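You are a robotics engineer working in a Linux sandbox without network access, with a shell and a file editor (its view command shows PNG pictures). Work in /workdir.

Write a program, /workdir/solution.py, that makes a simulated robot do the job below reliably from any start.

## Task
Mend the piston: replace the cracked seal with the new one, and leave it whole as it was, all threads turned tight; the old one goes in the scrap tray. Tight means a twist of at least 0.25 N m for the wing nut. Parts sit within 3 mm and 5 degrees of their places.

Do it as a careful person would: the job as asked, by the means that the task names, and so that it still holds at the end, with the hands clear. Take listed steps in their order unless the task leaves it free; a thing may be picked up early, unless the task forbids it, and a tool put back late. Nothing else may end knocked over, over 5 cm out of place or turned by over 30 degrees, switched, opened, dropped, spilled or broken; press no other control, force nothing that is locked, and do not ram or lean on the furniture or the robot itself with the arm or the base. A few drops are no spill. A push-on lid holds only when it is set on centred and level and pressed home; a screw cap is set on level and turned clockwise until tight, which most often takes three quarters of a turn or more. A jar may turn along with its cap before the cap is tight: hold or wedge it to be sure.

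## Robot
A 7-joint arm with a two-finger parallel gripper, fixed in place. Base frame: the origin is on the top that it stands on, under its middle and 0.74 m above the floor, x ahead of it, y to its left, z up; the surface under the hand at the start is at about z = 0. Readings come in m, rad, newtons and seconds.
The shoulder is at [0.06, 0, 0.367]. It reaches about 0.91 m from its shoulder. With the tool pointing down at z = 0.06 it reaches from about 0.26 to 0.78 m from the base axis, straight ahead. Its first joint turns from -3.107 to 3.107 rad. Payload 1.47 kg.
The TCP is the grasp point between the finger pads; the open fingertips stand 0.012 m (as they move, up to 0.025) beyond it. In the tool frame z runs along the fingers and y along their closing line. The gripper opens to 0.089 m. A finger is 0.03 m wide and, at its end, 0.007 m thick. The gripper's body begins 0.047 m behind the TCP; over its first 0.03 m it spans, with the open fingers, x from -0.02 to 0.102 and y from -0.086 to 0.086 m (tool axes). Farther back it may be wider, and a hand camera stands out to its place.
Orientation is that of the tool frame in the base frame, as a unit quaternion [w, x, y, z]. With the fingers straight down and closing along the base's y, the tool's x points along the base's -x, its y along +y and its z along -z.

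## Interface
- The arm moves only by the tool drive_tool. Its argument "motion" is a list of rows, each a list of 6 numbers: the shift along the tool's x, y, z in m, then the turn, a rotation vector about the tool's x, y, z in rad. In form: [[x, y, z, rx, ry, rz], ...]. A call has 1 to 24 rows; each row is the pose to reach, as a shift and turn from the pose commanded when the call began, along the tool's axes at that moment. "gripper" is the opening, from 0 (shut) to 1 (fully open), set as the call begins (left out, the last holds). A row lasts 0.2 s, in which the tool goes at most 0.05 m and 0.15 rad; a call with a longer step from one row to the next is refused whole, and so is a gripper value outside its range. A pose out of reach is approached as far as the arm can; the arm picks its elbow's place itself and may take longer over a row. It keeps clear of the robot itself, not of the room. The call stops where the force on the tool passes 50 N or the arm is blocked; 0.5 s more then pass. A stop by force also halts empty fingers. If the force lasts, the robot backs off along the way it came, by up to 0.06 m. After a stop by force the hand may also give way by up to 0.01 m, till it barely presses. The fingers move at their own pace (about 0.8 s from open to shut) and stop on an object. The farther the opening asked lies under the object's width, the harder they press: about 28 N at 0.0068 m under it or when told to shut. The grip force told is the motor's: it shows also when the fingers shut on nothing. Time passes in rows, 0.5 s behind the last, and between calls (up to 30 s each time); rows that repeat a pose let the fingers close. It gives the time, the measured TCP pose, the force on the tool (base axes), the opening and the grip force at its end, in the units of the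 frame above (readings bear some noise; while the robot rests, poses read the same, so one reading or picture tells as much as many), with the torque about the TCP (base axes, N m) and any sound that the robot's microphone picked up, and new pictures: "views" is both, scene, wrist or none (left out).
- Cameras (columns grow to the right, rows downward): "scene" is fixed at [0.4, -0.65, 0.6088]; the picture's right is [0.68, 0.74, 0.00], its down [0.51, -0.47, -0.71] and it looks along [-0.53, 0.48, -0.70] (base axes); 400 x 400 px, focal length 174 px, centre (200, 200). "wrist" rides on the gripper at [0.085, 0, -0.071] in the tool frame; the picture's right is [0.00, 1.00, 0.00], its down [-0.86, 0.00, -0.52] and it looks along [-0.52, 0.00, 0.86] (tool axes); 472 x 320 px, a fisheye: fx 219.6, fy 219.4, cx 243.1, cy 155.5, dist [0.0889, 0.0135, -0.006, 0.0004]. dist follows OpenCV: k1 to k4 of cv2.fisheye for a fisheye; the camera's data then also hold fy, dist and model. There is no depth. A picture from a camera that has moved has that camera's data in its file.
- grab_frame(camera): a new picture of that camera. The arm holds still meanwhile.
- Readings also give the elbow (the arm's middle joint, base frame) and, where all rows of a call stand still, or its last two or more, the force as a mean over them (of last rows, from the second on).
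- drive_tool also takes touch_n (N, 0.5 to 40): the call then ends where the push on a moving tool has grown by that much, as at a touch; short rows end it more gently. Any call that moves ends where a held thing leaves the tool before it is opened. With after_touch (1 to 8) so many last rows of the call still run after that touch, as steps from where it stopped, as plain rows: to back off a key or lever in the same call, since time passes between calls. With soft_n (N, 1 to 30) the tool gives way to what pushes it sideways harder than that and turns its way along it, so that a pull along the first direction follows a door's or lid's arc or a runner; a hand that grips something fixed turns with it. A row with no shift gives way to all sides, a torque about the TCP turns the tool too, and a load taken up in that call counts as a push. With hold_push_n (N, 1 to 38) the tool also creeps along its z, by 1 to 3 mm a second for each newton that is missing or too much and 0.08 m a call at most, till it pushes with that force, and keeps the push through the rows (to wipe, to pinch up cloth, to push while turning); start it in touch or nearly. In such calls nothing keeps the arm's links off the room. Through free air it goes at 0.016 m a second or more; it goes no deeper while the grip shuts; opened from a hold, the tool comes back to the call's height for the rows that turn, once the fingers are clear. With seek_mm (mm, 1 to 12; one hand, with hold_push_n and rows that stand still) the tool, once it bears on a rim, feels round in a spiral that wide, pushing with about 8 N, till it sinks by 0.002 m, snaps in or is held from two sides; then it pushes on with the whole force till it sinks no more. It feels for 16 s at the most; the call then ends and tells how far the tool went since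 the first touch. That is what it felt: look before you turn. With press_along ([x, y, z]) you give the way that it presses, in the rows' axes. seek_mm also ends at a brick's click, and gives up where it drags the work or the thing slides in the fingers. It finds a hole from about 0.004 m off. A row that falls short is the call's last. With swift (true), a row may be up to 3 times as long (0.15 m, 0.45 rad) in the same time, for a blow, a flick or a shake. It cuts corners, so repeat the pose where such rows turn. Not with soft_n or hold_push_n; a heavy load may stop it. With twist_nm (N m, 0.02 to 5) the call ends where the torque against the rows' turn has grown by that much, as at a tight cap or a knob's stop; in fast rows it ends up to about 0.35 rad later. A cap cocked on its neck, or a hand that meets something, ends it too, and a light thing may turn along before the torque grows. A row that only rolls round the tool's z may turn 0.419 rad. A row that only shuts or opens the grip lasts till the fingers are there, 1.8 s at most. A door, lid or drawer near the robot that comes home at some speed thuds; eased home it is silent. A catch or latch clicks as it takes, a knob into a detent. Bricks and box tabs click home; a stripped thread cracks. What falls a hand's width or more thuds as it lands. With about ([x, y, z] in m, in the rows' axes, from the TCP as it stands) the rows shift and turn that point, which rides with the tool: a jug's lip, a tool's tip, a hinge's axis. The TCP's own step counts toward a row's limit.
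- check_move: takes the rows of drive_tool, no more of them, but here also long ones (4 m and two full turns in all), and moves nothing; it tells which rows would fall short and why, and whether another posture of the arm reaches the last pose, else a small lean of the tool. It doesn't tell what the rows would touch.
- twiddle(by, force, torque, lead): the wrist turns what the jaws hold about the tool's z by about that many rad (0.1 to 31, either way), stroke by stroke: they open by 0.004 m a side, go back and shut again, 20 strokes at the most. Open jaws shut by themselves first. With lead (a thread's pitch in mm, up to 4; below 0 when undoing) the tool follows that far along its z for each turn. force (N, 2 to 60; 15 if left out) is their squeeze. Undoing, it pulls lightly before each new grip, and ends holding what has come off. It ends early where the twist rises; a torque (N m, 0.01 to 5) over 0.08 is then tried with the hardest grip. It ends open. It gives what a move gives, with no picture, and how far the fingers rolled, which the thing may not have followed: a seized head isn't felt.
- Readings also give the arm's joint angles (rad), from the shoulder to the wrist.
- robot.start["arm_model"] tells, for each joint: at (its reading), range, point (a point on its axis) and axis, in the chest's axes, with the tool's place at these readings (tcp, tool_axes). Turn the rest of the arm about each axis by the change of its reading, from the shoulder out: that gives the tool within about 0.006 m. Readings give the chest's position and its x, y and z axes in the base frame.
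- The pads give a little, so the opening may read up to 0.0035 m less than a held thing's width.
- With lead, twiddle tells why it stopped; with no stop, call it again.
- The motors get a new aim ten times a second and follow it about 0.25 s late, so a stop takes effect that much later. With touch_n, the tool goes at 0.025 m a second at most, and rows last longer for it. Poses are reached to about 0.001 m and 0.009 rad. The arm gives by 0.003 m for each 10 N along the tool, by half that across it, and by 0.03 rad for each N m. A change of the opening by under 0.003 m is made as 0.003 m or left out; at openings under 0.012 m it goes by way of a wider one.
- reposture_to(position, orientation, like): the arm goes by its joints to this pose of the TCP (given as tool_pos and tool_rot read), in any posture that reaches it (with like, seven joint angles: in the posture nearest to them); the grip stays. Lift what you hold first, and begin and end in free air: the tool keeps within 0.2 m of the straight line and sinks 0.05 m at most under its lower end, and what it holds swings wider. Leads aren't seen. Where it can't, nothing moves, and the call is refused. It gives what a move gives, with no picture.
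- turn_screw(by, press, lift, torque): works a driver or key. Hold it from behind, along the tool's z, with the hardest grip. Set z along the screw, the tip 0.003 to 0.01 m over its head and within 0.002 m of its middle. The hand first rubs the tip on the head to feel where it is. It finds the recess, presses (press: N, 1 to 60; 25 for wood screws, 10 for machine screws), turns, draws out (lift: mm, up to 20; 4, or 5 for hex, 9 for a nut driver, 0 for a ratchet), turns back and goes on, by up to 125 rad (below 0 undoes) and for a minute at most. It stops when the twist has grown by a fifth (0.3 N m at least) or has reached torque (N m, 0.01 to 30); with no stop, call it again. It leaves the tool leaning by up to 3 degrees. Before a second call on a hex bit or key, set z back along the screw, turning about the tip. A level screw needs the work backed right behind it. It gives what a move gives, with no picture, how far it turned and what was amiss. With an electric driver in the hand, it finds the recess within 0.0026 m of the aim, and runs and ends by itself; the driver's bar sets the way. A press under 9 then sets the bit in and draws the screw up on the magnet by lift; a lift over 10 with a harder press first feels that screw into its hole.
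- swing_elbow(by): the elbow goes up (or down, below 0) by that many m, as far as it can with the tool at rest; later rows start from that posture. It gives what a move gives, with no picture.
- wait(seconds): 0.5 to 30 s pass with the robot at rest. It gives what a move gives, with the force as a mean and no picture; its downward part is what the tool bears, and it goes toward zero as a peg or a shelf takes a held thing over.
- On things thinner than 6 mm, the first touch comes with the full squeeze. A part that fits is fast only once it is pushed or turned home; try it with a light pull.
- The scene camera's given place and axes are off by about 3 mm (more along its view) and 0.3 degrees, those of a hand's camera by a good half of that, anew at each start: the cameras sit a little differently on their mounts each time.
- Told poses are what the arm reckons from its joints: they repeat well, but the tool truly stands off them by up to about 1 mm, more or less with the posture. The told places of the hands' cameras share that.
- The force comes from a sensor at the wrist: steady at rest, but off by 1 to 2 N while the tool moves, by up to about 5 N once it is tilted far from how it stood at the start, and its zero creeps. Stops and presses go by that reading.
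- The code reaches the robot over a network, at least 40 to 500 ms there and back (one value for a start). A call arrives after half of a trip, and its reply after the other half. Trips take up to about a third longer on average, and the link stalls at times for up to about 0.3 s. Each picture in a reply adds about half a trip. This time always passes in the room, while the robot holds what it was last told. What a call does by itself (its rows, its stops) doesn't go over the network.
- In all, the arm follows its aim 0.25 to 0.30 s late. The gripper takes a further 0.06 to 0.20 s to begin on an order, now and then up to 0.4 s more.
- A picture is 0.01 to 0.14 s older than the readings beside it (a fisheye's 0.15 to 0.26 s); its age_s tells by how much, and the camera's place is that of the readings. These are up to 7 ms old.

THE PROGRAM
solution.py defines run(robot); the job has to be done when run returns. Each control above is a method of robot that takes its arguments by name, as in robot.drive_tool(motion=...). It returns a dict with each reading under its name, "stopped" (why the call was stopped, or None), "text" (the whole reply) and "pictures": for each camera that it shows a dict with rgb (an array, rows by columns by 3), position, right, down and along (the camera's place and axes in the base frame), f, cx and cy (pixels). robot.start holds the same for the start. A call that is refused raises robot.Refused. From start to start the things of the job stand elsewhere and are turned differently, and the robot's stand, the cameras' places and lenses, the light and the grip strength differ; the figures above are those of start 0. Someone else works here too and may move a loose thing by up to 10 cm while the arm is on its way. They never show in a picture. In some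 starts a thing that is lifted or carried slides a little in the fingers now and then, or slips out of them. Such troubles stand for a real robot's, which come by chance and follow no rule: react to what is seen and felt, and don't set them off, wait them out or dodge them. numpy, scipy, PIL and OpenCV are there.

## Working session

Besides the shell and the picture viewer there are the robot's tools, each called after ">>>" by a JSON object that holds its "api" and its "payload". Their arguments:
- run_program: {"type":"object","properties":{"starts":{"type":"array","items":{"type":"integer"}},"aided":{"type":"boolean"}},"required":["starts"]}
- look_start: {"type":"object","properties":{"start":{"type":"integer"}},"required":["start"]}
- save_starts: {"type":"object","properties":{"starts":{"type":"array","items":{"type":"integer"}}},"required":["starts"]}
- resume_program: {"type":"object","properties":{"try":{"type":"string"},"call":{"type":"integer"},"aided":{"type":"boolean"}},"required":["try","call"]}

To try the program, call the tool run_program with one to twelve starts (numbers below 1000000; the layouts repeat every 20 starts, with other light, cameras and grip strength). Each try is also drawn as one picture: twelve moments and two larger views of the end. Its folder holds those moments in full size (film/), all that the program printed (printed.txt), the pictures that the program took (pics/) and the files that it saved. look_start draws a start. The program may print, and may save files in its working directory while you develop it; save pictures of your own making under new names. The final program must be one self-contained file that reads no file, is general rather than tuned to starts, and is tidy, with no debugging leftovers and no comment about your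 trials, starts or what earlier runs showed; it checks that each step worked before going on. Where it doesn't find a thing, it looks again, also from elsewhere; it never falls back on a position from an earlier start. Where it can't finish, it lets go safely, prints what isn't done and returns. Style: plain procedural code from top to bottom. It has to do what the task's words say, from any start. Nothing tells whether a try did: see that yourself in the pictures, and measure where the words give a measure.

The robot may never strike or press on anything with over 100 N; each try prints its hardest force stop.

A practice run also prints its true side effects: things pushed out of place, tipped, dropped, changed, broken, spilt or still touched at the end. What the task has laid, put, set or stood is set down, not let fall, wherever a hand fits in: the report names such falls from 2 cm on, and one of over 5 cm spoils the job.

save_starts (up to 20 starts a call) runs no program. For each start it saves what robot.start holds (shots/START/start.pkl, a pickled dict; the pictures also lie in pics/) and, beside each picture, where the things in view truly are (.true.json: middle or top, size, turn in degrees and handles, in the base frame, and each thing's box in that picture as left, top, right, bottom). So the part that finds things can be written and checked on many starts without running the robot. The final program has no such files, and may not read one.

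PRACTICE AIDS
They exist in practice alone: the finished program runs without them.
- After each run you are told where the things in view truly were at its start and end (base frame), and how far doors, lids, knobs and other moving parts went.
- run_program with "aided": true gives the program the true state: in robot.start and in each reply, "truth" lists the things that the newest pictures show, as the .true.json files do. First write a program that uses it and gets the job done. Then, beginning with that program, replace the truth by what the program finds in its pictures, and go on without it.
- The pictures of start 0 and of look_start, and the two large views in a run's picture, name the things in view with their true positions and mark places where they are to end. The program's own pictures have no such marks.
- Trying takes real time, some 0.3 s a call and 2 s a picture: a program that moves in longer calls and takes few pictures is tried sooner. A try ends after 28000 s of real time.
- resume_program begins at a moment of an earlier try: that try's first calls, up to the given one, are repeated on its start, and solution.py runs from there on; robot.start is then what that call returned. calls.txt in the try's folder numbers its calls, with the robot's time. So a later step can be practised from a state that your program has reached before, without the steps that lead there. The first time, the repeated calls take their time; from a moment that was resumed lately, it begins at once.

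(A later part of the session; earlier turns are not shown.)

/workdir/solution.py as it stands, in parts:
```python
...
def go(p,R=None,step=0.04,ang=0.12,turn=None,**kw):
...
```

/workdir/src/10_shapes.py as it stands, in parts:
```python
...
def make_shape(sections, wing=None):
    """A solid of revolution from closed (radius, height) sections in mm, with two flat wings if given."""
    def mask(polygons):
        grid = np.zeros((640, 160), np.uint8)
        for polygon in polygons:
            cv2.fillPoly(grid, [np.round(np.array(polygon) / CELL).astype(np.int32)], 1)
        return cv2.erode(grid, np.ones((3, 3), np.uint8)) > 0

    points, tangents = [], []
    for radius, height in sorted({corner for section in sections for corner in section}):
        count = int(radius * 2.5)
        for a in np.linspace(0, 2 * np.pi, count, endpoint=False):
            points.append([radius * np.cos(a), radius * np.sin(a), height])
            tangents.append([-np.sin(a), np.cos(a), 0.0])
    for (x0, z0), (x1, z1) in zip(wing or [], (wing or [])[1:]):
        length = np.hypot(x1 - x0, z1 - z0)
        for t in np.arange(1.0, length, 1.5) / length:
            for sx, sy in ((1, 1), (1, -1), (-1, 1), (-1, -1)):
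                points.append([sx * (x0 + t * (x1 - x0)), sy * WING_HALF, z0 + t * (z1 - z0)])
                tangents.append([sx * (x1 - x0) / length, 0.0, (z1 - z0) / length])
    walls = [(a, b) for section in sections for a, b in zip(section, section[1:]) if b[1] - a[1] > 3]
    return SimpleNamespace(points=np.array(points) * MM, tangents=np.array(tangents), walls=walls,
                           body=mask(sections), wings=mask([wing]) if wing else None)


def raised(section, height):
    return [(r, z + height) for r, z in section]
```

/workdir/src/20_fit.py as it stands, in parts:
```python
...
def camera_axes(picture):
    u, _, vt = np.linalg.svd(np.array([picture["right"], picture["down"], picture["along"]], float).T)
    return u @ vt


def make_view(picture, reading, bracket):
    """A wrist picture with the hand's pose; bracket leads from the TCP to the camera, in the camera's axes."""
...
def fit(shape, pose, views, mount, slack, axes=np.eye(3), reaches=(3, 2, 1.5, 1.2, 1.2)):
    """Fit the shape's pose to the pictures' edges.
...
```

```bash
cd /workdir; cat > src/05_head.py <<'E'
"""Mend the piston: strip the rod, swap the cracked seal for the new one, rebuild, and tighten the wing nut.

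Lengths are in metres and angles in radians, except the parts' sections, which are in millimetres.
A pose is a pair (position, rotation matrix); a part's position is the middle of its underside.
"""
from types import SimpleNamespace

import cv2
import numpy as np
from scipy.spatial.transform import Rotation

MM = 0.001
UP = np.array([0.0, 0.0, 1.0])

# The robot.
SHOULDER = np.array([0.06, 0.0])
CAMERA_IN_HAND = np.array([0.085, 0.0, -0.071])
FULL_OPENING = 0.089
CARRY_Z = 0.185                  # TCP height at which a held part clears the rod
FREE_Z = 0.25                    # TCP height for changes of posture
SURVEY_Z = 0.38

# The piston, as the leaflet shows it: closed (radius, height) sections of its turned parts.
BODY = [(0, 58), (26, 58), (26, 66), (0, 66)]
SEAL = [(5.5, 0), (26.8, 0), (29, 16.8), (26.1, 16.8), (24, 3), (5.5, 3)]
SPREADER = [(5.5, 0), (22.7, 0), (23.5, 6), (12, 6), (12, 26), (5.5, 26)]
WEIGHT = [(5.5, 0), (21, 0), (21, 4), (19, 4), (19, 7), (13, 9), (13, 17), (5.5, 17)]
NUT = [(5.5, 0), (11, 0), (9.5, 14), (5.5, 14)]
WING = [(10.4, 5.3), (26, 15.5), (25, 24), (17.5, 25), (9.3, 14.3)]
WING_HALF = 2.4
SPREADER_PORTS = (17, 3, 6)      # six ports: their distance from the axis, radius and height
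CELL = 0.25                      # grain of the section masks
ROD_TOP = 0.125
THREAD_START = 0.1212            # the nut's underside when it rests on the thread
PITCH = 0.0015
TIGHT = 0.45                     # N m, well over the 0.25 asked
TRAY_HALF = np.array([0.07, 0.055])
TRAY_RIM, TRAY_FLOOR = 0.032, 0.004


class GiveUp(Exception):
    """The job cannot be finished."""


# ---------------------------------------------------------------- geometry

def wrap(angle, period=2 * np.pi):
    return (angle + period / 2) % period - period / 2


def spin(yaw):
    return Rotation.from_euler("z", yaw).as_matrix()


def at(point, z):
    return np.array([point[0], point[1], z])


def pose_of(reading):
    w, x, y, z = reading["tool_rot"]
    return np.array(reading["tool_pos"], float), Rotation.from_quat([x, y, z, w]).as_matrix()


def placed(pose, points):
    return points @ pose[1].T + pose[0]


def compose(outer, inner):
    return placed(outer, inner[0]), outer[1] @ inner[1]


def invert(pose):
    return -pose[0] @ pose[1], pose[1].T


def split(rotation):
    """A rotation as a yaw, followed by a lean given as a level rotation vector."""
    axis = np.cross(UP, rotation[:, 2])
    lean = axis / (np.linalg.norm(axis) + 1e-12) * np.arccos(np.clip(rotation[2, 2], -1, 1))
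    level = Rotation.from_rotvec(-lean).as_matrix() @ rotation
    return np.arctan2(level[1, 0], level[0, 0]), lean


def hand_rotation(yaw, lean=np.zeros(3)):
    """The hand pointing down, with its camera on the side opposite to yaw."""
    return Rotation.from_rotvec(lean).as_matrix() @ spin(yaw) @ np.diag([-1.0, 1.0, -1.0])


def hand_angles(rotation):
    return split(rotation @ np.diag([-1.0, 1.0, -1.0]))


def polar(point):
    """Distance and bearing from the arm's first axis."""
    offset = point[:2] - SHOULDER
    return np.hypot(*offset), np.arctan2(offset[1], offset[0])


def roll_at(point, yaw):
    """The last joint's angle with the hand at this place and yaw; the same rule gives the yaw for a roll."""
    return wrap(np.pi + polar(point)[1] - yaw)


def lean_at(point, angle=None):
    """The lean that brings a place very near or very far within reach; a positive angle points the fingers outward."""
    distance, bearing = polar(point)
    if angle is None:
        angle = np.arcsin(np.clip((distance - np.clip(distance, 0.255, 0.69)) / 0.25, -0.5, 0.5))
    return angle * np.array([np.sin(bearing), -np.cos(bearing), 0.0])


def tip_reach(opening):
    """How far the fingertips stand beyond the TCP."""
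    return float(np.interp(opening, [0.026, 0.044, 0.062, 0.08, 0.089], [0.025, 0.0235, 0.0205, 0.0158, 0.012]))


E
python3 - <<'E'
s=open('src/10_shapes.py').read()
s='''# ---------------------------------------------------------------- models of the parts

def make_shape(sections, wing=None, ports=None):
    """A turned solid from its sections, with a pair of wings and six ports if given."""
    def mask(polygons):
        grid = np.zeros((640, 160), np.uint8)
        for polygon in polygons:
            cv2.fillPoly(grid, [np.round(np.array(polygon) / CELL).astype(np.int32)], 1)
        return cv2.erode(grid, np.ones((3, 3), np.uint8)) > 0

    circles = [(0.0, 0.0, r, z) for r, z in sorted({corner for section in sections for corner in section})]
    if ports:
        circles += [(ports[0] * np.cos(a), ports[0] * np.sin(a), *ports[1:]) for a in np.arange(6) * np.pi / 3]
    points, tangents = [], []
    for x, y, radius, z in circles:
        for a in np.linspace(0, 2 * np.pi, int(radius * 2.5), endpoint=False):
            points.append([x + radius * np.cos(a), y + radius * np.sin(a), z])
            tangents.append([-np.sin(a), np.cos(a), 0.0])
'''+s[s.index('    for (x0, z0), (x1, z1) in zip(wing'):]
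s+='''def make_part(name, shape, seat, width, top, bite, period):
    """A loose part: the height of its seat on the rod, and the width and top of what the fingers take by a bite."""
    return SimpleNamespace(name=name, shape=shape, seat=seat, width=width, top=top, bite=bite, period=period,
                           pose=None, in_hand=None, first_yaw=None)


E
'''[:-2]
open('src/10_shapes.py','w').write(s)
s=open('src/20_fit.py').read()
s='# ---------------------------------------------------------------- fitting models to pictures\n\n'+s
s+='''def best_guess(shape, poses, view, mount, span, step, axes=np.eye(3)):
    """Of the given poses, each shifted over a grid along the first two axes, the one that lies best on edges."""
    line = np.arange(-span, span + step / 2, step)
    shifts = np.stack(np.meshgrid(line, line), axis=-1).reshape(-1, 2) @ axes.T[:2]
    best, best_score = poses[0], -np.inf
    for pose in poses:
        points, normals = outline(shape, pose, view, mount)
        if len(points) < 20:
            continue
        keep = slice(None, None, 1 + len(points) // 200)
        pixels = project(view, placed(pose, points[keep]) + shifts[:, None], mount)
        across = contrast(view, pixels, normals[keep]) - 0.7 * contrast(view, pixels, normals[keep, ::-1] * [1, -1])
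        scores = np.tanh(across / 25).mean(axis=1)
        if scores.max() > best_score:
            best, best_score = (pose[0] + shifts[scores.argmax()], pose[1]), scores.max()
    return best


'''
open('src/20_fit.py','w').write(s)
E
cat > src/40_motion.py <<'E'
# ---------------------------------------------------------------- moving

def drive(job, poses, **options):
    """Take the hand through the poses. Returns None, or why it ended early."""
    for first in range(0, len(poses), 20):
        chunk, start = poses[first:first + 20], job.aim
        rows = [np.r_[(p - start[0]) @ start[1], Rotation.from_matrix(start[1].T @ r).as_rotvec()].tolist()
                for p, r in chunk]
        job.reading = job.robot.drive_tool(motion=rows, **options)
        here, text = pose_of(job.reading), job.reading["text"]
        if job.reading["stopped"] or "out of reach" in text:
            line = chunk[-1][0] - start[0]
            if "on the row's line" in text and np.allclose(start[1], chunk[-1][1], atol=1e-4) and line.any():
                job.aim = start[0] + line * ((here[0] - start[0]) @ line) / (line @ line), start[1]
            else:
                job.aim = here
            return job.reading["stopped"] or "out of reach"
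        job.aim = chunk[-1]
    return None


def move(job, position, rotation=None, step=0.03, **options):
    """Go in a straight line, turning the way that keeps the last joint within its range."""
    start = job.aim[0]
    yaw0, lean0 = hand_angles(job.aim[1])
    yaw1, lean1 = (yaw0, lean0) if rotation is None else hand_angles(rotation)
    turn = wrap(polar(position)[1] - polar(start)[1]) + roll_at(start, yaw0) - roll_at(position, yaw1)
    if abs(wrap(yaw1 - yaw0)) < 0.1:
        turn = wrap(yaw1 - yaw0)
    count = int(max(np.linalg.norm(position - start) / step, (abs(turn) + np.linalg.norm(lean1 - lean0)) / 0.12)) + 1
    return drive(job, [(start + t * (position - start), hand_rotation(yaw0 + t * turn, lean0 + t * (lean1 - lean0)))
                       for t in np.arange(1, count + 1) / count], **options)


def shift(job, rise, step=0.02, **options):
    return move(job, job.aim[0] + rise * UP, step=step, **options)


def trim_aim(job):
    """In free air, bring the kept aim toward the measured pose, so that no error builds up in it."""
    position, rotation = pose_of(job.reading)
    error = Rotation.from_matrix(rotation @ job.aim[1].T).as_rotvec()
    share = 1.0 if np.linalg.norm(position - job.aim[0]) > 0.003 or np.linalg.norm(error) > 0.03 else 0.3
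    job.aim = job.aim[0] + share * (position - job.aim[0]), Rotation.from_rotvec(share * error).as_matrix() @ job.aim[1]


def set_opening(job, width):
    job.reading = job.robot.drive_tool(motion=[[0.0] * 6], gripper=float(np.clip(width / FULL_OPENING, 0, 1)))
    return job.reading["opening"]


def reposture(job, position, rotation):
    """Go to a pose with the elbow upright and the last joint where roll_at expects it."""
    x, y, z, w = Rotation.from_matrix(rotation).as_quat()
    like = [polar(position)[1], 0.0, 0.0, 2.3, 0.0, 0.9, roll_at(position, hand_angles(rotation)[0])]
    try:
        job.reading = job.robot.reposture_to(position=position.tolist(), orientation=[w, x, y, z], like=like)
    except job.robot.Refused:
        return False
    job.aim = pose_of(job.reading)
    return True


def straighten(job):
    """Set the elbow upright again if it has wandered off."""
    joints = job.reading["joint angles"]
    if abs(joints[2]) > 0.5 or abs(joints[4]) > 0.7:
        shift(job, max(FREE_Z - job.aim[0][2], 0.0))
        reposture(job, *job.aim)


def travel(job, position, rotation):
    """Go up, across and, with a guarded move, down to a pose. Returns None, or why it ended early."""
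    if job.aim[0][2] < CARRY_Z - 0.002:
        shift(job, CARRY_Z - job.aim[0][2])
    if job.held is None:
        straighten(job)
    over = at(position, max(position[2], CARRY_Z))
    stop = move(job, over, rotation)
    if stop == "out of reach":
        shift(job, max(FREE_Z - job.aim[0][2], 0.0))
        if reposture(job, at(over, max(over[2], FREE_Z)), rotation):
            stop = move(job, over, rotation)
    if not stop and position[2] < over[2] - 0.001:
        stop = move(job, position, step=0.005, touch_n=6)
    if not stop:
        trim_aim(job)
    return stop


def turn_on_rod(job, angle, height, step=0.12, **options):
    """Turn the hand about the rod, anticlockwise if the angle is positive, while it goes to the given height."""
    (position, rotation), count = job.aim, int(abs(angle) / step) + 1
    return drive(job, [(at(job.rod + spin(t * angle) @ (position - job.rod), position[2] + t * (height - position[2])),
                        spin(t * angle) @ rotation) for t in np.arange(1, count + 1) / count], **options)


def look(job):
    """A wrist picture with the hand at rest."""
    job.reading = job.robot.drive_tool(motion=[[0.0] * 6], views="wrist")
    return make_view(job.reading["pictures"]["wrist"], job.reading, job.bracket)


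E
cat > src/50_handle.py <<'E'
# ---------------------------------------------------------------- handling parts

def refit(job, part, pose, view, span=0.008, height_slack=0.0):
    """The pose of a part that stands upright near the given one, and how well the picture bears that out."""
    turns = np.arange(-part.period / 2, part.period / 2, 0.15) if part.period else [0.0]
    pose = best_guess(part.shape, [(pose[0], spin(a) @ pose[1]) for a in turns], view, job.mount, span, 0.001)
    pose, _, match = fit(part.shape, pose, [view], job.mount, [0.003, 0.003, height_slack, 0, 0, 0.2 * bool(part.period)])
    return pose, match


def grip_pose(part, position, yaw):
    """Where the hand holds a part that stands at this position."""
    lean = lean_at(position)
    angle, rotation = np.linalg.norm(lean), hand_rotation(yaw, lean)
    bite = (part.bite - 0.015 * np.sin(angle)) / np.cos(angle)
    return position + part.top * UP + (bite - tip_reach(part.width)) * rotation[:, 2], rotation


def holds(job, part):
    return abs(job.reading["opening"] - part.width) < 0.003


def close_on(job, part):
    """Shut the fingers on a part that stands between them, and note how it sits in the hand."""
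    set_opening(job, 0.0)
    if not holds(job, part):
        set_opening(job, part.width + 0.018)
        return False
    view = look(job)
    pose, match = refit(job, part, part.pose, view, span=0.003)
    part.in_hand = compose(invert(view.tool), pose)
    job.held = part
    trace(job, 'closed', part, view, pose, match)
    return True


def check_grip(job, part):
    """Look how the part sits in the hand now. False if it is gone."""
    view = look(job)
    if not holds(job, part):
        trace(job, 'gone', part, view, None, 0)
        return False
    expected = compose(view.tool, part.in_hand)
    pose, _, match = fit(part.shape, expected, [view], job.mount, [0.002, 0.001, 0.002, 0.03, 0.08, 0.1 * bool(part.period)], view.tool[1])
    trace(job, 'held', part, view, pose, match)
    if np.linalg.norm(pose[0] - expected[0]) > 0.0015:
        part.in_hand = compose(invert(view.tool), pose)
    return True


def hand_for(part, position, yaw):
    """The hand's pose that puts the held part upright at this position and yaw."""
    return compose((position, spin(yaw)), invert(part.in_hand))


def part_yaw(part, hand_yaw):
    """The held part's yaw when it is upright and the hand has the given yaw."""
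    return wrap(hand_yaw - hand_angles(hand_for(part, np.zeros(3), 0.0)[1])[0])


def let_go(job, part, margin=0.018):
    set_opening(job, part.width + margin)
    part.pose = compose(pose_of(job.reading), part.in_hand)
    part.pose = part.pose[0], spin(split(part.pose[1])[0])
    job.held = None


def pick_up(job, part):
    """Take a part from where it stands on the table. False if it is not there."""
    yaws = grip_yaws(job, part)
    position, rotation = grip_pose(part, part.pose[0], roomiest_yaw(job, part, part.pose[0], yaws))
    set_opening(job, part.width + 0.022)
    if travel(job, position + 0.05 * UP, rotation):
        return False
    view = look(job)
    pose, match = refit(job, part, part.pose, view)
    trace(job, 'before pick', part, view, pose, match)
    if match < 0.25:
        return False
    turned = wrap(split(pose[1])[0] - split(part.pose[1])[0], part.period) if part is job.nut else 0.0
    part.pose = pose
    position, rotation = grip_pose(part, pose[0], hand_angles(rotation)[0] + turned)
    move(job, position + 0.03 * UP, rotation)
    return not move(job, position, step=0.003, touch_n=4) and close_on(job, part)


def grip_yaws(job, part):
    if part is job.nut:
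        return [split(part.pose[1])[0] + half + skew for half in (0, np.pi) for skew in (0, -0.25, 0.25)]
    return list(np.arange(24) * np.pi / 12)


def set_down(job, part, position):
    """Stand the held part on the surface at this position and let go. False if that did not come about."""
    yaw = roomiest_yaw(job, part, position, np.arange(24) * np.pi / 12)
    yaw = part_yaw(part, yaw)
    for height in (0.025, 0.005):
        goal, rotation = hand_for(part, position + height * UP, yaw)
        rotation = hand_rotation(hand_angles(rotation)[0], lean_at(position)) if lean_at(position).any() else rotation
        goal = position + height * UP - rotation @ part.in_hand[0]
        goal[2] += 0.03 * np.linalg.norm(split(rotation @ part.in_hand[1])[1])
        if height > 0.01:
            if travel(job, goal, rotation) or not check_grip(job, part):
                return False
        elif move(job, goal, rotation, step=0.003, touch_n=4):
            return False
    if not shift(job, -0.012, step=0.0007, touch_n=2):
        return False
    note(job, 'down')
    let_go(job, part, 0.014)
    shift(job, 0.05)
    view = look(job)
    part.pose, match = refit(job, part, (at(part.pose[0], position[2]), part.pose[1]), view)
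    trace(job, 'laid', part, view, part.pose, match)
    return True


def lift_off(job, part):
    """Take the top part off the rod."""
    position, rotation = grip_pose(part, at(job.rod, part.seat), roll_at(job.rod, 0.0))
    set_opening(job, part.width + 0.018)
    travel(job, at(position, 0.17), rotation)
    view = look(job)
    part.pose, match = refit(job, part, (at(job.rod, part.seat), np.eye(3)), view, span=0.002)
    trace(job, 'on rod', part, view, part.pose, match)
    part.first_yaw = split(part.pose[1])[0]
    if move(job, position, step=0.003, touch_n=5) or not close_on(job, part):
        return False
    stop = shift(job, ROD_TOP + 0.008 - part.seat, step=0.004, touch_n=20)
    note(job, 'lifted')
    return not stop


def foot_height(job, part):
    return placed(pose_of(job.reading), part.in_hand[0])[2]


def put_on_rod(job, part, seat, rolls=(-2.8, 2.8)):
    """Thread the held part onto the rod and lower it to the seat, still holding it."""
    yaws = part.first_yaw + (part.period or np.pi / 3) * np.array([0, 1, -1, 2, -2, 3])
    yaw = next(y for y in yaws if rolls[0] <= roll_at(job.rod, hand_angles(hand_for(part, job.rod, y)[1])[0]) <= rolls[1])
    if travel(job, *hand_for(part, at(job.rod, ROD_TOP + 0.012), yaw)):
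        return False
    offsets = [(0, 0)] * 2 + [(r * np.cos(a), r * np.sin(a)) for r, n in ((1.1, 6), (2.2, 10)) for a in np.arange(n) * 2 * np.pi / n]
    for offset in offsets:
        if not check_grip(job, part):
            return False
        goal, rotation = hand_for(part, at(job.rod, ROD_TOP + 0.003) + np.r_[offset, 0] * MM, yaw)
        move(job, goal, rotation, step=0.003, touch_n=3)
        note(job, 'over rod')
        stop = shift(job, max(seat - 0.003, ROD_TOP - 0.008) - foot_height(job, part), step=0.0005, touch_n=2)
        note(job, 'probe %s %.1f' % (offset, foot_height(job, part) * 1000))
        if not stop or foot_height(job, part) < ROD_TOP - 0.0025:
            break
        shift(job, 0.01)
    else:
        return False
    for _ in range(6):
        gap = foot_height(job, part) - seat
        if gap > 0.006:
            stop = shift(job, 0.004 - gap, step=0.002, touch_n=4)
        else:
            stop = shift(job, -0.004 - gap, step=0.0005, touch_n=4)
        note(job, 'lower %.1f' % (foot_height(job, part) * 1000))
        if stop and foot_height(job, part) < seat + 0.0015:
            return True
    return False


E
cat > src/60_nut.py <<'E'
# ---------------------------------------------------------------- the wing nut

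def roll_now(job):
    return roll_at(job.rod, hand_angles(job.aim[1])[0])


def regrip_nut(job, roll, foot):
    """Open, swing the hand clear round the wings to this roll, and grip the nut whose underside is at foot."""
    set_opening(job, 0.062)
    job.held = None
    trim_aim(job)
    position, rotation = grip_pose(job.nut, at(job.rod, foot), roll_at(job.rod, roll))
    if abs(job.reading["joint angles"][2]) > 0.5:
        travel(job, position, rotation)
    else:
        move(job, position, rotation)
    set_opening(job, 0.0)
    return holds(job, job.nut)


def unscrew(job):
    """Undo the nut in half turns until a light pull lifts it."""
    nut, foot = job.nut, job.nut.seat
    roll = wrap(roll_at(job.rod, nut.first_yaw) - 0.65, np.pi) + 0.65
    set_opening(job, 0.062)
    travel(job, *grip_pose(nut, at(job.rod, foot), roll_at(job.rod, roll)))
    for stroke in range(24):
        if not regrip_nut(job, roll, foot):
            return False
        angle = roll + np.pi / 2
        foot = min(foot + PITCH * angle / (2 * np.pi), THREAD_START)
        turn_on_rod(job, angle, grip_pose(nut, at(job.rod, foot), 0.0)[0][2])
        note(job, 'undo')
        if not shift(job, 0.005, step=0.0007, touch_n=4):
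            break
        roll = np.pi / 2
    else:
        return False
    shift(job, 0.012)
    view = look(job)
    guess = view.tool[0] + (tip_reach(nut.width) + nut.top - nut.bite) * view.tool[1][:, 2]
    pose, match = refit(job, nut, (guess, spin(hand_angles(view.tool[1])[0])), view, span=0.003)
    trace(job, 'nut off', nut, view, pose, match)
    nut.in_hand, job.held = compose(invert(view.tool), pose), nut
    straighten(job)
    return True


def twist_felt(job):
    readings = [job.robot.wait(seconds=0.5) for _ in range(2)]
    job.reading = readings[-1]
    return float(np.mean([reading["moment"][2] for reading in readings]))


def screw_on(job):
    """Start the nut that rests on the thread, run it down and tighten it."""
    nut = job.nut
    lag = wrap(hand_angles(job.aim[1])[0] - split(job.aim[1] @ nut.in_hand[1])[0], np.pi)
    angle = np.pi / 2 - lag - roll_now(job)
    foot = THREAD_START - PITCH * angle / (2 * np.pi)
    shift(job, -0.0005)
    turn_on_rod(job, -angle, job.aim[0][2] + foot - THREAD_START)
    note(job, 'start')
    if not shift(job, 0.005, step=0.0007, touch_n=4):
        return False
    note(job, 'pull')
    for stroke in range(20):
        if not regrip_nut(job, -np.pi / 2, foot):
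            return False
        foot = max(foot - PITCH / 2, nut.seat)
        stop = turn_on_rod(job, -np.pi, grip_pose(nut, at(job.rod, foot), 0.0)[0][2], step=0.08, twist_nm=0.1)
        note(job, 'run')
        while stop and roll_now(job) < 2.8:
            turn_on_rod(job, -0.15, job.aim[0][2], step=0.008, twist_nm=0.2)
            twist = twist_felt(job)
            note(job, 'tighten %.2f' % twist)
            if twist >= TIGHT:
                set_opening(job, 0.062)
                job.held = None
                return True
    return False


E
cat > src/80_aided.py <<'E'
import pickle
LOG = open('log.txt', 'w', buffering=1)
SHOTS = []
KNOWN = ('time_s','tool_pos','tool_rot','ft_force','moment','opening','gripper_force','joint angles','elbow',"joints allow a turn about the tool's z of",'chest position','chest axes','mean force')
def note(job, tag):
    r = job.reading; p, R = pose_of(r)
    extra = ' '.join(l for l in r['text'].split('\n') if l.split(':')[0] not in KNOWN)
    print(tag, 't', r['time_s'], np.round(p*1000, 1), 'e', np.round((p-job.aim[0])*1000, 1), 'yaw%.0f' % np.degrees(hand_angles(R)[0]), 'F', r['ft_force'], 'Mz', r['moment'][2], 'op', r['opening'], 'q3 %.2f q5 %.2f q7 %.2f' % tuple(r['joint angles'][i] for i in (2,4,6)), extra[:200].replace("the force on the tool changed by as much as was asked; the commanded pose now lies on the row's line, as far along as the tool got", 'TOUCH'), file=LOG)
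def trace(job, tag, part, view, pose, match):
    t = [t for t in job.reading.get('truth', []) if part is not None and t['name'] == part.name]
    SHOTS.append(dict(tag=tag, part=part and part.name, reading=dict(job.reading), mount=job.mount.copy(), pose=pose, in_hand=part and part.in_hand, rod=job.rod))
    s = ''
    if pose is not None:
        y, lean = split(pose[1]); h = compose(invert(view.tool), pose)
        s = '%s yaw%.0f lean%.1f m%.2f hand%s' % (np.round(pose[0]*1000, 1), np.degrees(y), np.degrees(np.linalg.norm(lean)), match, np.round(h[0]*1000, 1))
    print('  >', len(SHOTS)-1, tag, part and part.name, s, 'op', job.reading['opening'], 'TRUE', [(x.get('centre'), x['yaw'], x.get('tilt')) for x in t], file=LOG)
def learn(job):
    for t in job.reading.get('truth', []): job.true[t['name']] = t
def roomiest_yaw(job, part, position, yaws):
    want = job.away + np.pi
    ok = [y for y in yaws if abs(roll_at(position, y)) < 2.7]
    if np.linalg.norm(position[:2]-job.rod[:2]) < 0.16: want = np.arctan2(*(job.rod-position)[1::-1])*0.6+0.4*(np.arctan2(*(job.rod-position)[1::-1])+wrap(want-np.arctan2(*(job.rod-position)[1::-1])))
    if lean_at(position).any(): want = roll_at(position, 0.0)
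    return min(ok, key=lambda y: abs(wrap(y-want)))
def survey_shot(job, bearing):
    p = at(SHOULDER + 0.52*np.array([np.cos(bearing), np.sin(bearing)]), SURVEY_Z)
    reposture(job, p, hand_rotation(roll_at(p, 0.0), lean_at(p, 0.43)))
    v = look(job); learn(job); trace(job, 'survey', None, v, None, 0)
def relocate(job, part):
    for k in range(2):
        p = at(part.pose[0], 0.26); d, b = polar(p); p = at(SHOULDER+np.clip(d, .36, .62)*np.array([np.cos(b), np.sin(b)]), 0.26)
        set_opening(job, 0.089); job.held = None
        travel(job, p, hand_rotation(roll_at(p, 1.5*k), lean_at(p, 0.0))); v = look(job); learn(job); trace(job, 'search', part, v, None, 0)
    t = job.true[part.name]
    if t.get('tilt', 0) > 5 or t['foot_top_z'][0] > 0.006: raise GiveUp('fallen %s' % t)
    part.pose = at(t['centre'], 0.0), spin(np.radians(t['yaw']))
def run(robot):
    try: work(robot)
    except GiveUp as e: print('GIVE UP', e); print('GIVE UP', e, file=LOG)
    finally: pickle.dump(SHOTS, open('shots.pkl', 'wb'))
def work(robot):
    job = SimpleNamespace(robot=robot, reading=robot.start, aim=pose_of(robot.start), mount=np.zeros(6), held=None, true={}, rod=None)
    job.bracket = (job.aim[1] @ CAMERA_IN_HAND) @ camera_axes(robot.start['pictures']['wrist'])
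    seal = make_shape([SEAL])
    job.nut = make_part('wing nut', make_shape([NUT], WING), 0.112, 0.0212, 0.014, 0.011, np.pi)
    weight = make_part('valve weight', make_shape([WEIGHT]), 0.095, 0.026, 0.017, 0.0072, 0)
    spreader = make_part('spreader', make_shape([SPREADER], ports=SPREADER_PORTS), 0.069, 0.024, 0.026, 0.0105, np.pi/3)
    old = make_part('cracked seal', seal, 0.066, 0.0576, 0.017, 0.013, 0)
    new = make_part('seal', seal, 0.066, 0.0576, 0.017, 0.013, 0)
    stack = make_shape([BODY, raised(SEAL, 66), raised(SPREADER, 69), raised(WEIGHT, 95), raised(NUT, 112)], raised(WING, 112))
    learn(job)
    shift(job, max(0.4-job.aim[0][2], 0))
    survey_shot(job, polar(job.aim[0])[1])
    t = job.true['wing nut']; job.rod = at(t['centre'], 0); b = polar(job.rod)[1]
    job.away = np.radians(t['yaw']-90)
    for d in (-0.45, 0.45, 0): survey_shot(job, b+d)
    views = []
    for roll, z in ((0, 0.25), (-1.8, 0.165), (-0.6, 0.165), (0.6, 0.165), (1.8, 0.165), (1.8, 0.22)):
        if not views: reposture(job, at(job.rod, 0.36), hand_rotation(roll_at(job.rod, roll)))
        move(job, at(job.rod, z), hand_rotation(roll_at(job.rod, roll))); trim_aim(job); views.append(look(job)); trace(job, 'cal', None, views[-1], None, 0)
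    pose = job.rod, spin(np.radians(t['yaw']))
    pose, job.mount, m = fit(stack, pose, views, job.mount, [.005, .005, 0, 0, 0, .1]+[.002]*3+[.003]*3, reaches=(5, 4, 3, 2, 1.5, 1.2, 1.2))
    print('rod', pose[0]*1000, t['centre'], 'mount', job.mount*1000, m, file=LOG)
    job.rod = pose[0]; job.nut.first_yaw = split(pose[1])[0]
    new.pose = at(job.true['seal']['centre'], 0), np.eye(3); new.first_yaw = 0.0
    spots = []
    def spot():
        best = None
        for r in np.arange(0.11, 0.25, 0.01):
            for a in np.arange(0, 6.28, 0.1):
                p = job.rod+r*np.array([np.cos(a), np.sin(a), 0])
                if not 0.3 < polar(p)[0] < 0.62 or np.cos(a-job.away)*r < 0.02: continue
                c = [np.linalg.norm(p[:2]-np.array(x.get('centre', x.get('top')))[:2])-{'scrap tray': 0.15, 'seal': 0.10, 'frog': 0.12}[n] for n, x in job.true.items() if n in ('scrap tray', 'seal', 'frog')]+[np.linalg.norm(p-q)-0.08 for q in spots]
                if min(c) > 0: spots.append(p); return p
        raise GiveUp('no spot')
    def fetch(part):
        for k in range(3):
            if pick_up(job, part): return
            note(job, 'pick failed'); relocate(job, part)
        raise GiveUp('pick')
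    def park(part, where):
        for k in range(3):
            if set_down(job, part, where()): return
            note(job, 'set down failed')
            if not holds(job, part): part.pose = job.aim[0], np.eye(3); relocate(job, part); fetch(part)
        raise GiveUp('park')
    def tray():
        t = job.true['scrap tray']; c = at(t.get('centre', t.get('top')), 0); d, b = polar(c)
        p = at(SHOULDER+np.clip(d, .36, .64)*np.array([np.cos(b), np.sin(b)]), 0.22)
        travel(job, p, hand_rotation(roll_at(p, 0))); v = look(job); learn(job); trace(job, 'tray', None, v, None, 0)
        t = job.true['scrap tray']; return at(t.get('centre', t.get('top')), TRAY_FLOOR)
    if not unscrew(job): raise GiveUp('unscrew')
    park(job.nut, spot)
    for part in (weight, spreader, old):
        if not lift_off(job, part): note(job, 'lift failed'); raise GiveUp('lift')
        park(part, tray if part is old else spot)
    for part in (new, spreader, weight, job.nut):
        relocate(job, part)
        for k in range(3):
            fetch(part)
            if put_on_rod(job, part, *((THREAD_START, (-2.9, 0.25)) if part is job.nut else (part.seat,))): break
            note(job, 'put failed')
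            if holds(job, part): shift(job, CARRY_Z-job.aim[0][2], step=0.004, touch_n=15); check_grip(job, part); park(part, lambda: at(part.pose[0], 0))
            else: part.pose = job.aim[0], np.eye(3); relocate(job, part)
        else: raise GiveUp('put')
        if part is not job.nut:
            let_go(job, part); shift(job, 0.17-job.aim[0][2]); v = look(job)
            pose, m = refit(job, part, (at(job.rod, part.seat), part.pose[1]), v, 0.002, 0.003); trace(job, 'seated', part, v, pose, m)
    if not screw_on(job): note(job, 'screw failed'); raise GiveUp('screw')
    shift(job, 0.04); v = look(job); pose, m = refit(job, job.nut, (at(job.rod, 0.112), np.eye(3)), v, 0.002, 0.003); trace(job, 'end', job.nut, v, pose, m)
    shift(job, 0.1)
    print('done')
E
cat src/05* src/10* src/20* src/40* src/50* src/60* src/80_aided.py > solution.py; python3 -c "
import ast;ast.parse(open('solution.py').read())"; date
```

```text
  File "<stdin>", line 21
    s+='''def make_part(name, shape, seat, width, top, bite, period):
       ^
SyntaxError: unterminated triple-quoted string literal (detected at line 26)
bash: syntax error near unexpected token `('
bash: `s+='''def best_guess(shape, poses, view, mount, span, step, axes=np.eye(3)):'
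```

>>> {"api": "run_program", "payload": {"starts": [0,12], "aided": true}}

```text
start 0: the program ran to its end; ended at 79 s after 54 calls; force stops 0; side effects: none; picture: runs/010_start0/film.png
truly, at the start (base frame, m): piston body middle [0.141, -0.354, 0.059], turned 135.0 degrees; seal middle [0.028, -0.36, 0.009], turned -116.0 degrees; spreader middle [0.141, -0.354, 0.082], turned 135.0 degrees; valve weight middle [0.141, -0.354, 0.104], turned 135.0 degrees; wing nut middle [0.141, -0.354, 0.125], turned 135.0 degrees; cracked seal middle [0.141, -0.354, 0.074], turned 135.0 degrees; scrap tray top [0.222, -0.53, 0.004], turned 138.0 degrees; leaflet middle [-0.103, -0.534, 0.133], turned 124.0 degrees
truly, at the end (base frame, m): seal middle [0.028, -0.36, 0.009], turned -116.0 degrees; spreader middle [0.141, -0.354, 0.082], turned 135.0 degrees; valve weight middle [0.141, -0.354, 0.104], turned 135.0 degrees; wing nut middle [0.141, -0.354, 0.125], turned 135.0 degrees; cracked seal middle [0.141, -0.354, 0.074], turned 135.0 degrees; scrap tray top [0.222, -0.53, 0.004], turned 138.0 degrees; scrap tray middle [0.222, -0.53, 0.016], turned 138.0 degrees; leaflet middle [-0.103, -0.534, 0.133], turned 124.0 degrees; frog middle [0.255, -0.071, 0.038], turned 147.0 degrees

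start 12: the program ran to its end; ended at 60 s after 54 calls; force stops 0; side effects: none; picture: runs/010_start12/film.png
truly, at the start (base frame, m): piston body middle [0.3, -0.2, 0.059], turned -180.0 degrees; seal middle [0.244, -0.025, 0.009], turned -71.0 degrees; spreader middle [0.3, -0.2, 0.082], turned -180.0 degrees; valve weight middle [0.3, -0.2, 0.104], turned -180.0 degrees; wing nut middle [0.3, -0.2, 0.125], turned -180.0 degrees; cracked seal middle [0.3, -0.2, 0.074], turned -180.0 degrees; scrap tray top [0.473, -0.061, 0.004], turned 170.0 degrees; leaflet middle [0.275, -0.411, 0.133], turned 178.0 degrees
truly, at the end (base frame, m): piston body middle [0.3, -0.2, 0.059], turned -180.0 degrees; seal middle [0.244, -0.025, 0.009], turned -71.0 degrees; spreader middle [0.3, -0.2, 0.082], turned -180.0 degrees; valve weight middle [0.3, -0.2, 0.104], turned -180.0 degrees; wing nut middle [0.3, -0.2, 0.125], turned -180.0 degrees; cracked seal middle [0.3, -0.2, 0.074], turned -180.0 degrees; scrap tray top [0.473, -0.061, 0.004], turned 170.0 degrees; leaflet middle [0.273, -0.419, 0.133], turned 179.0 degrees; tallow tin middle [-0.12, -0.555, 0.023], turned -180.0 degrees
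```

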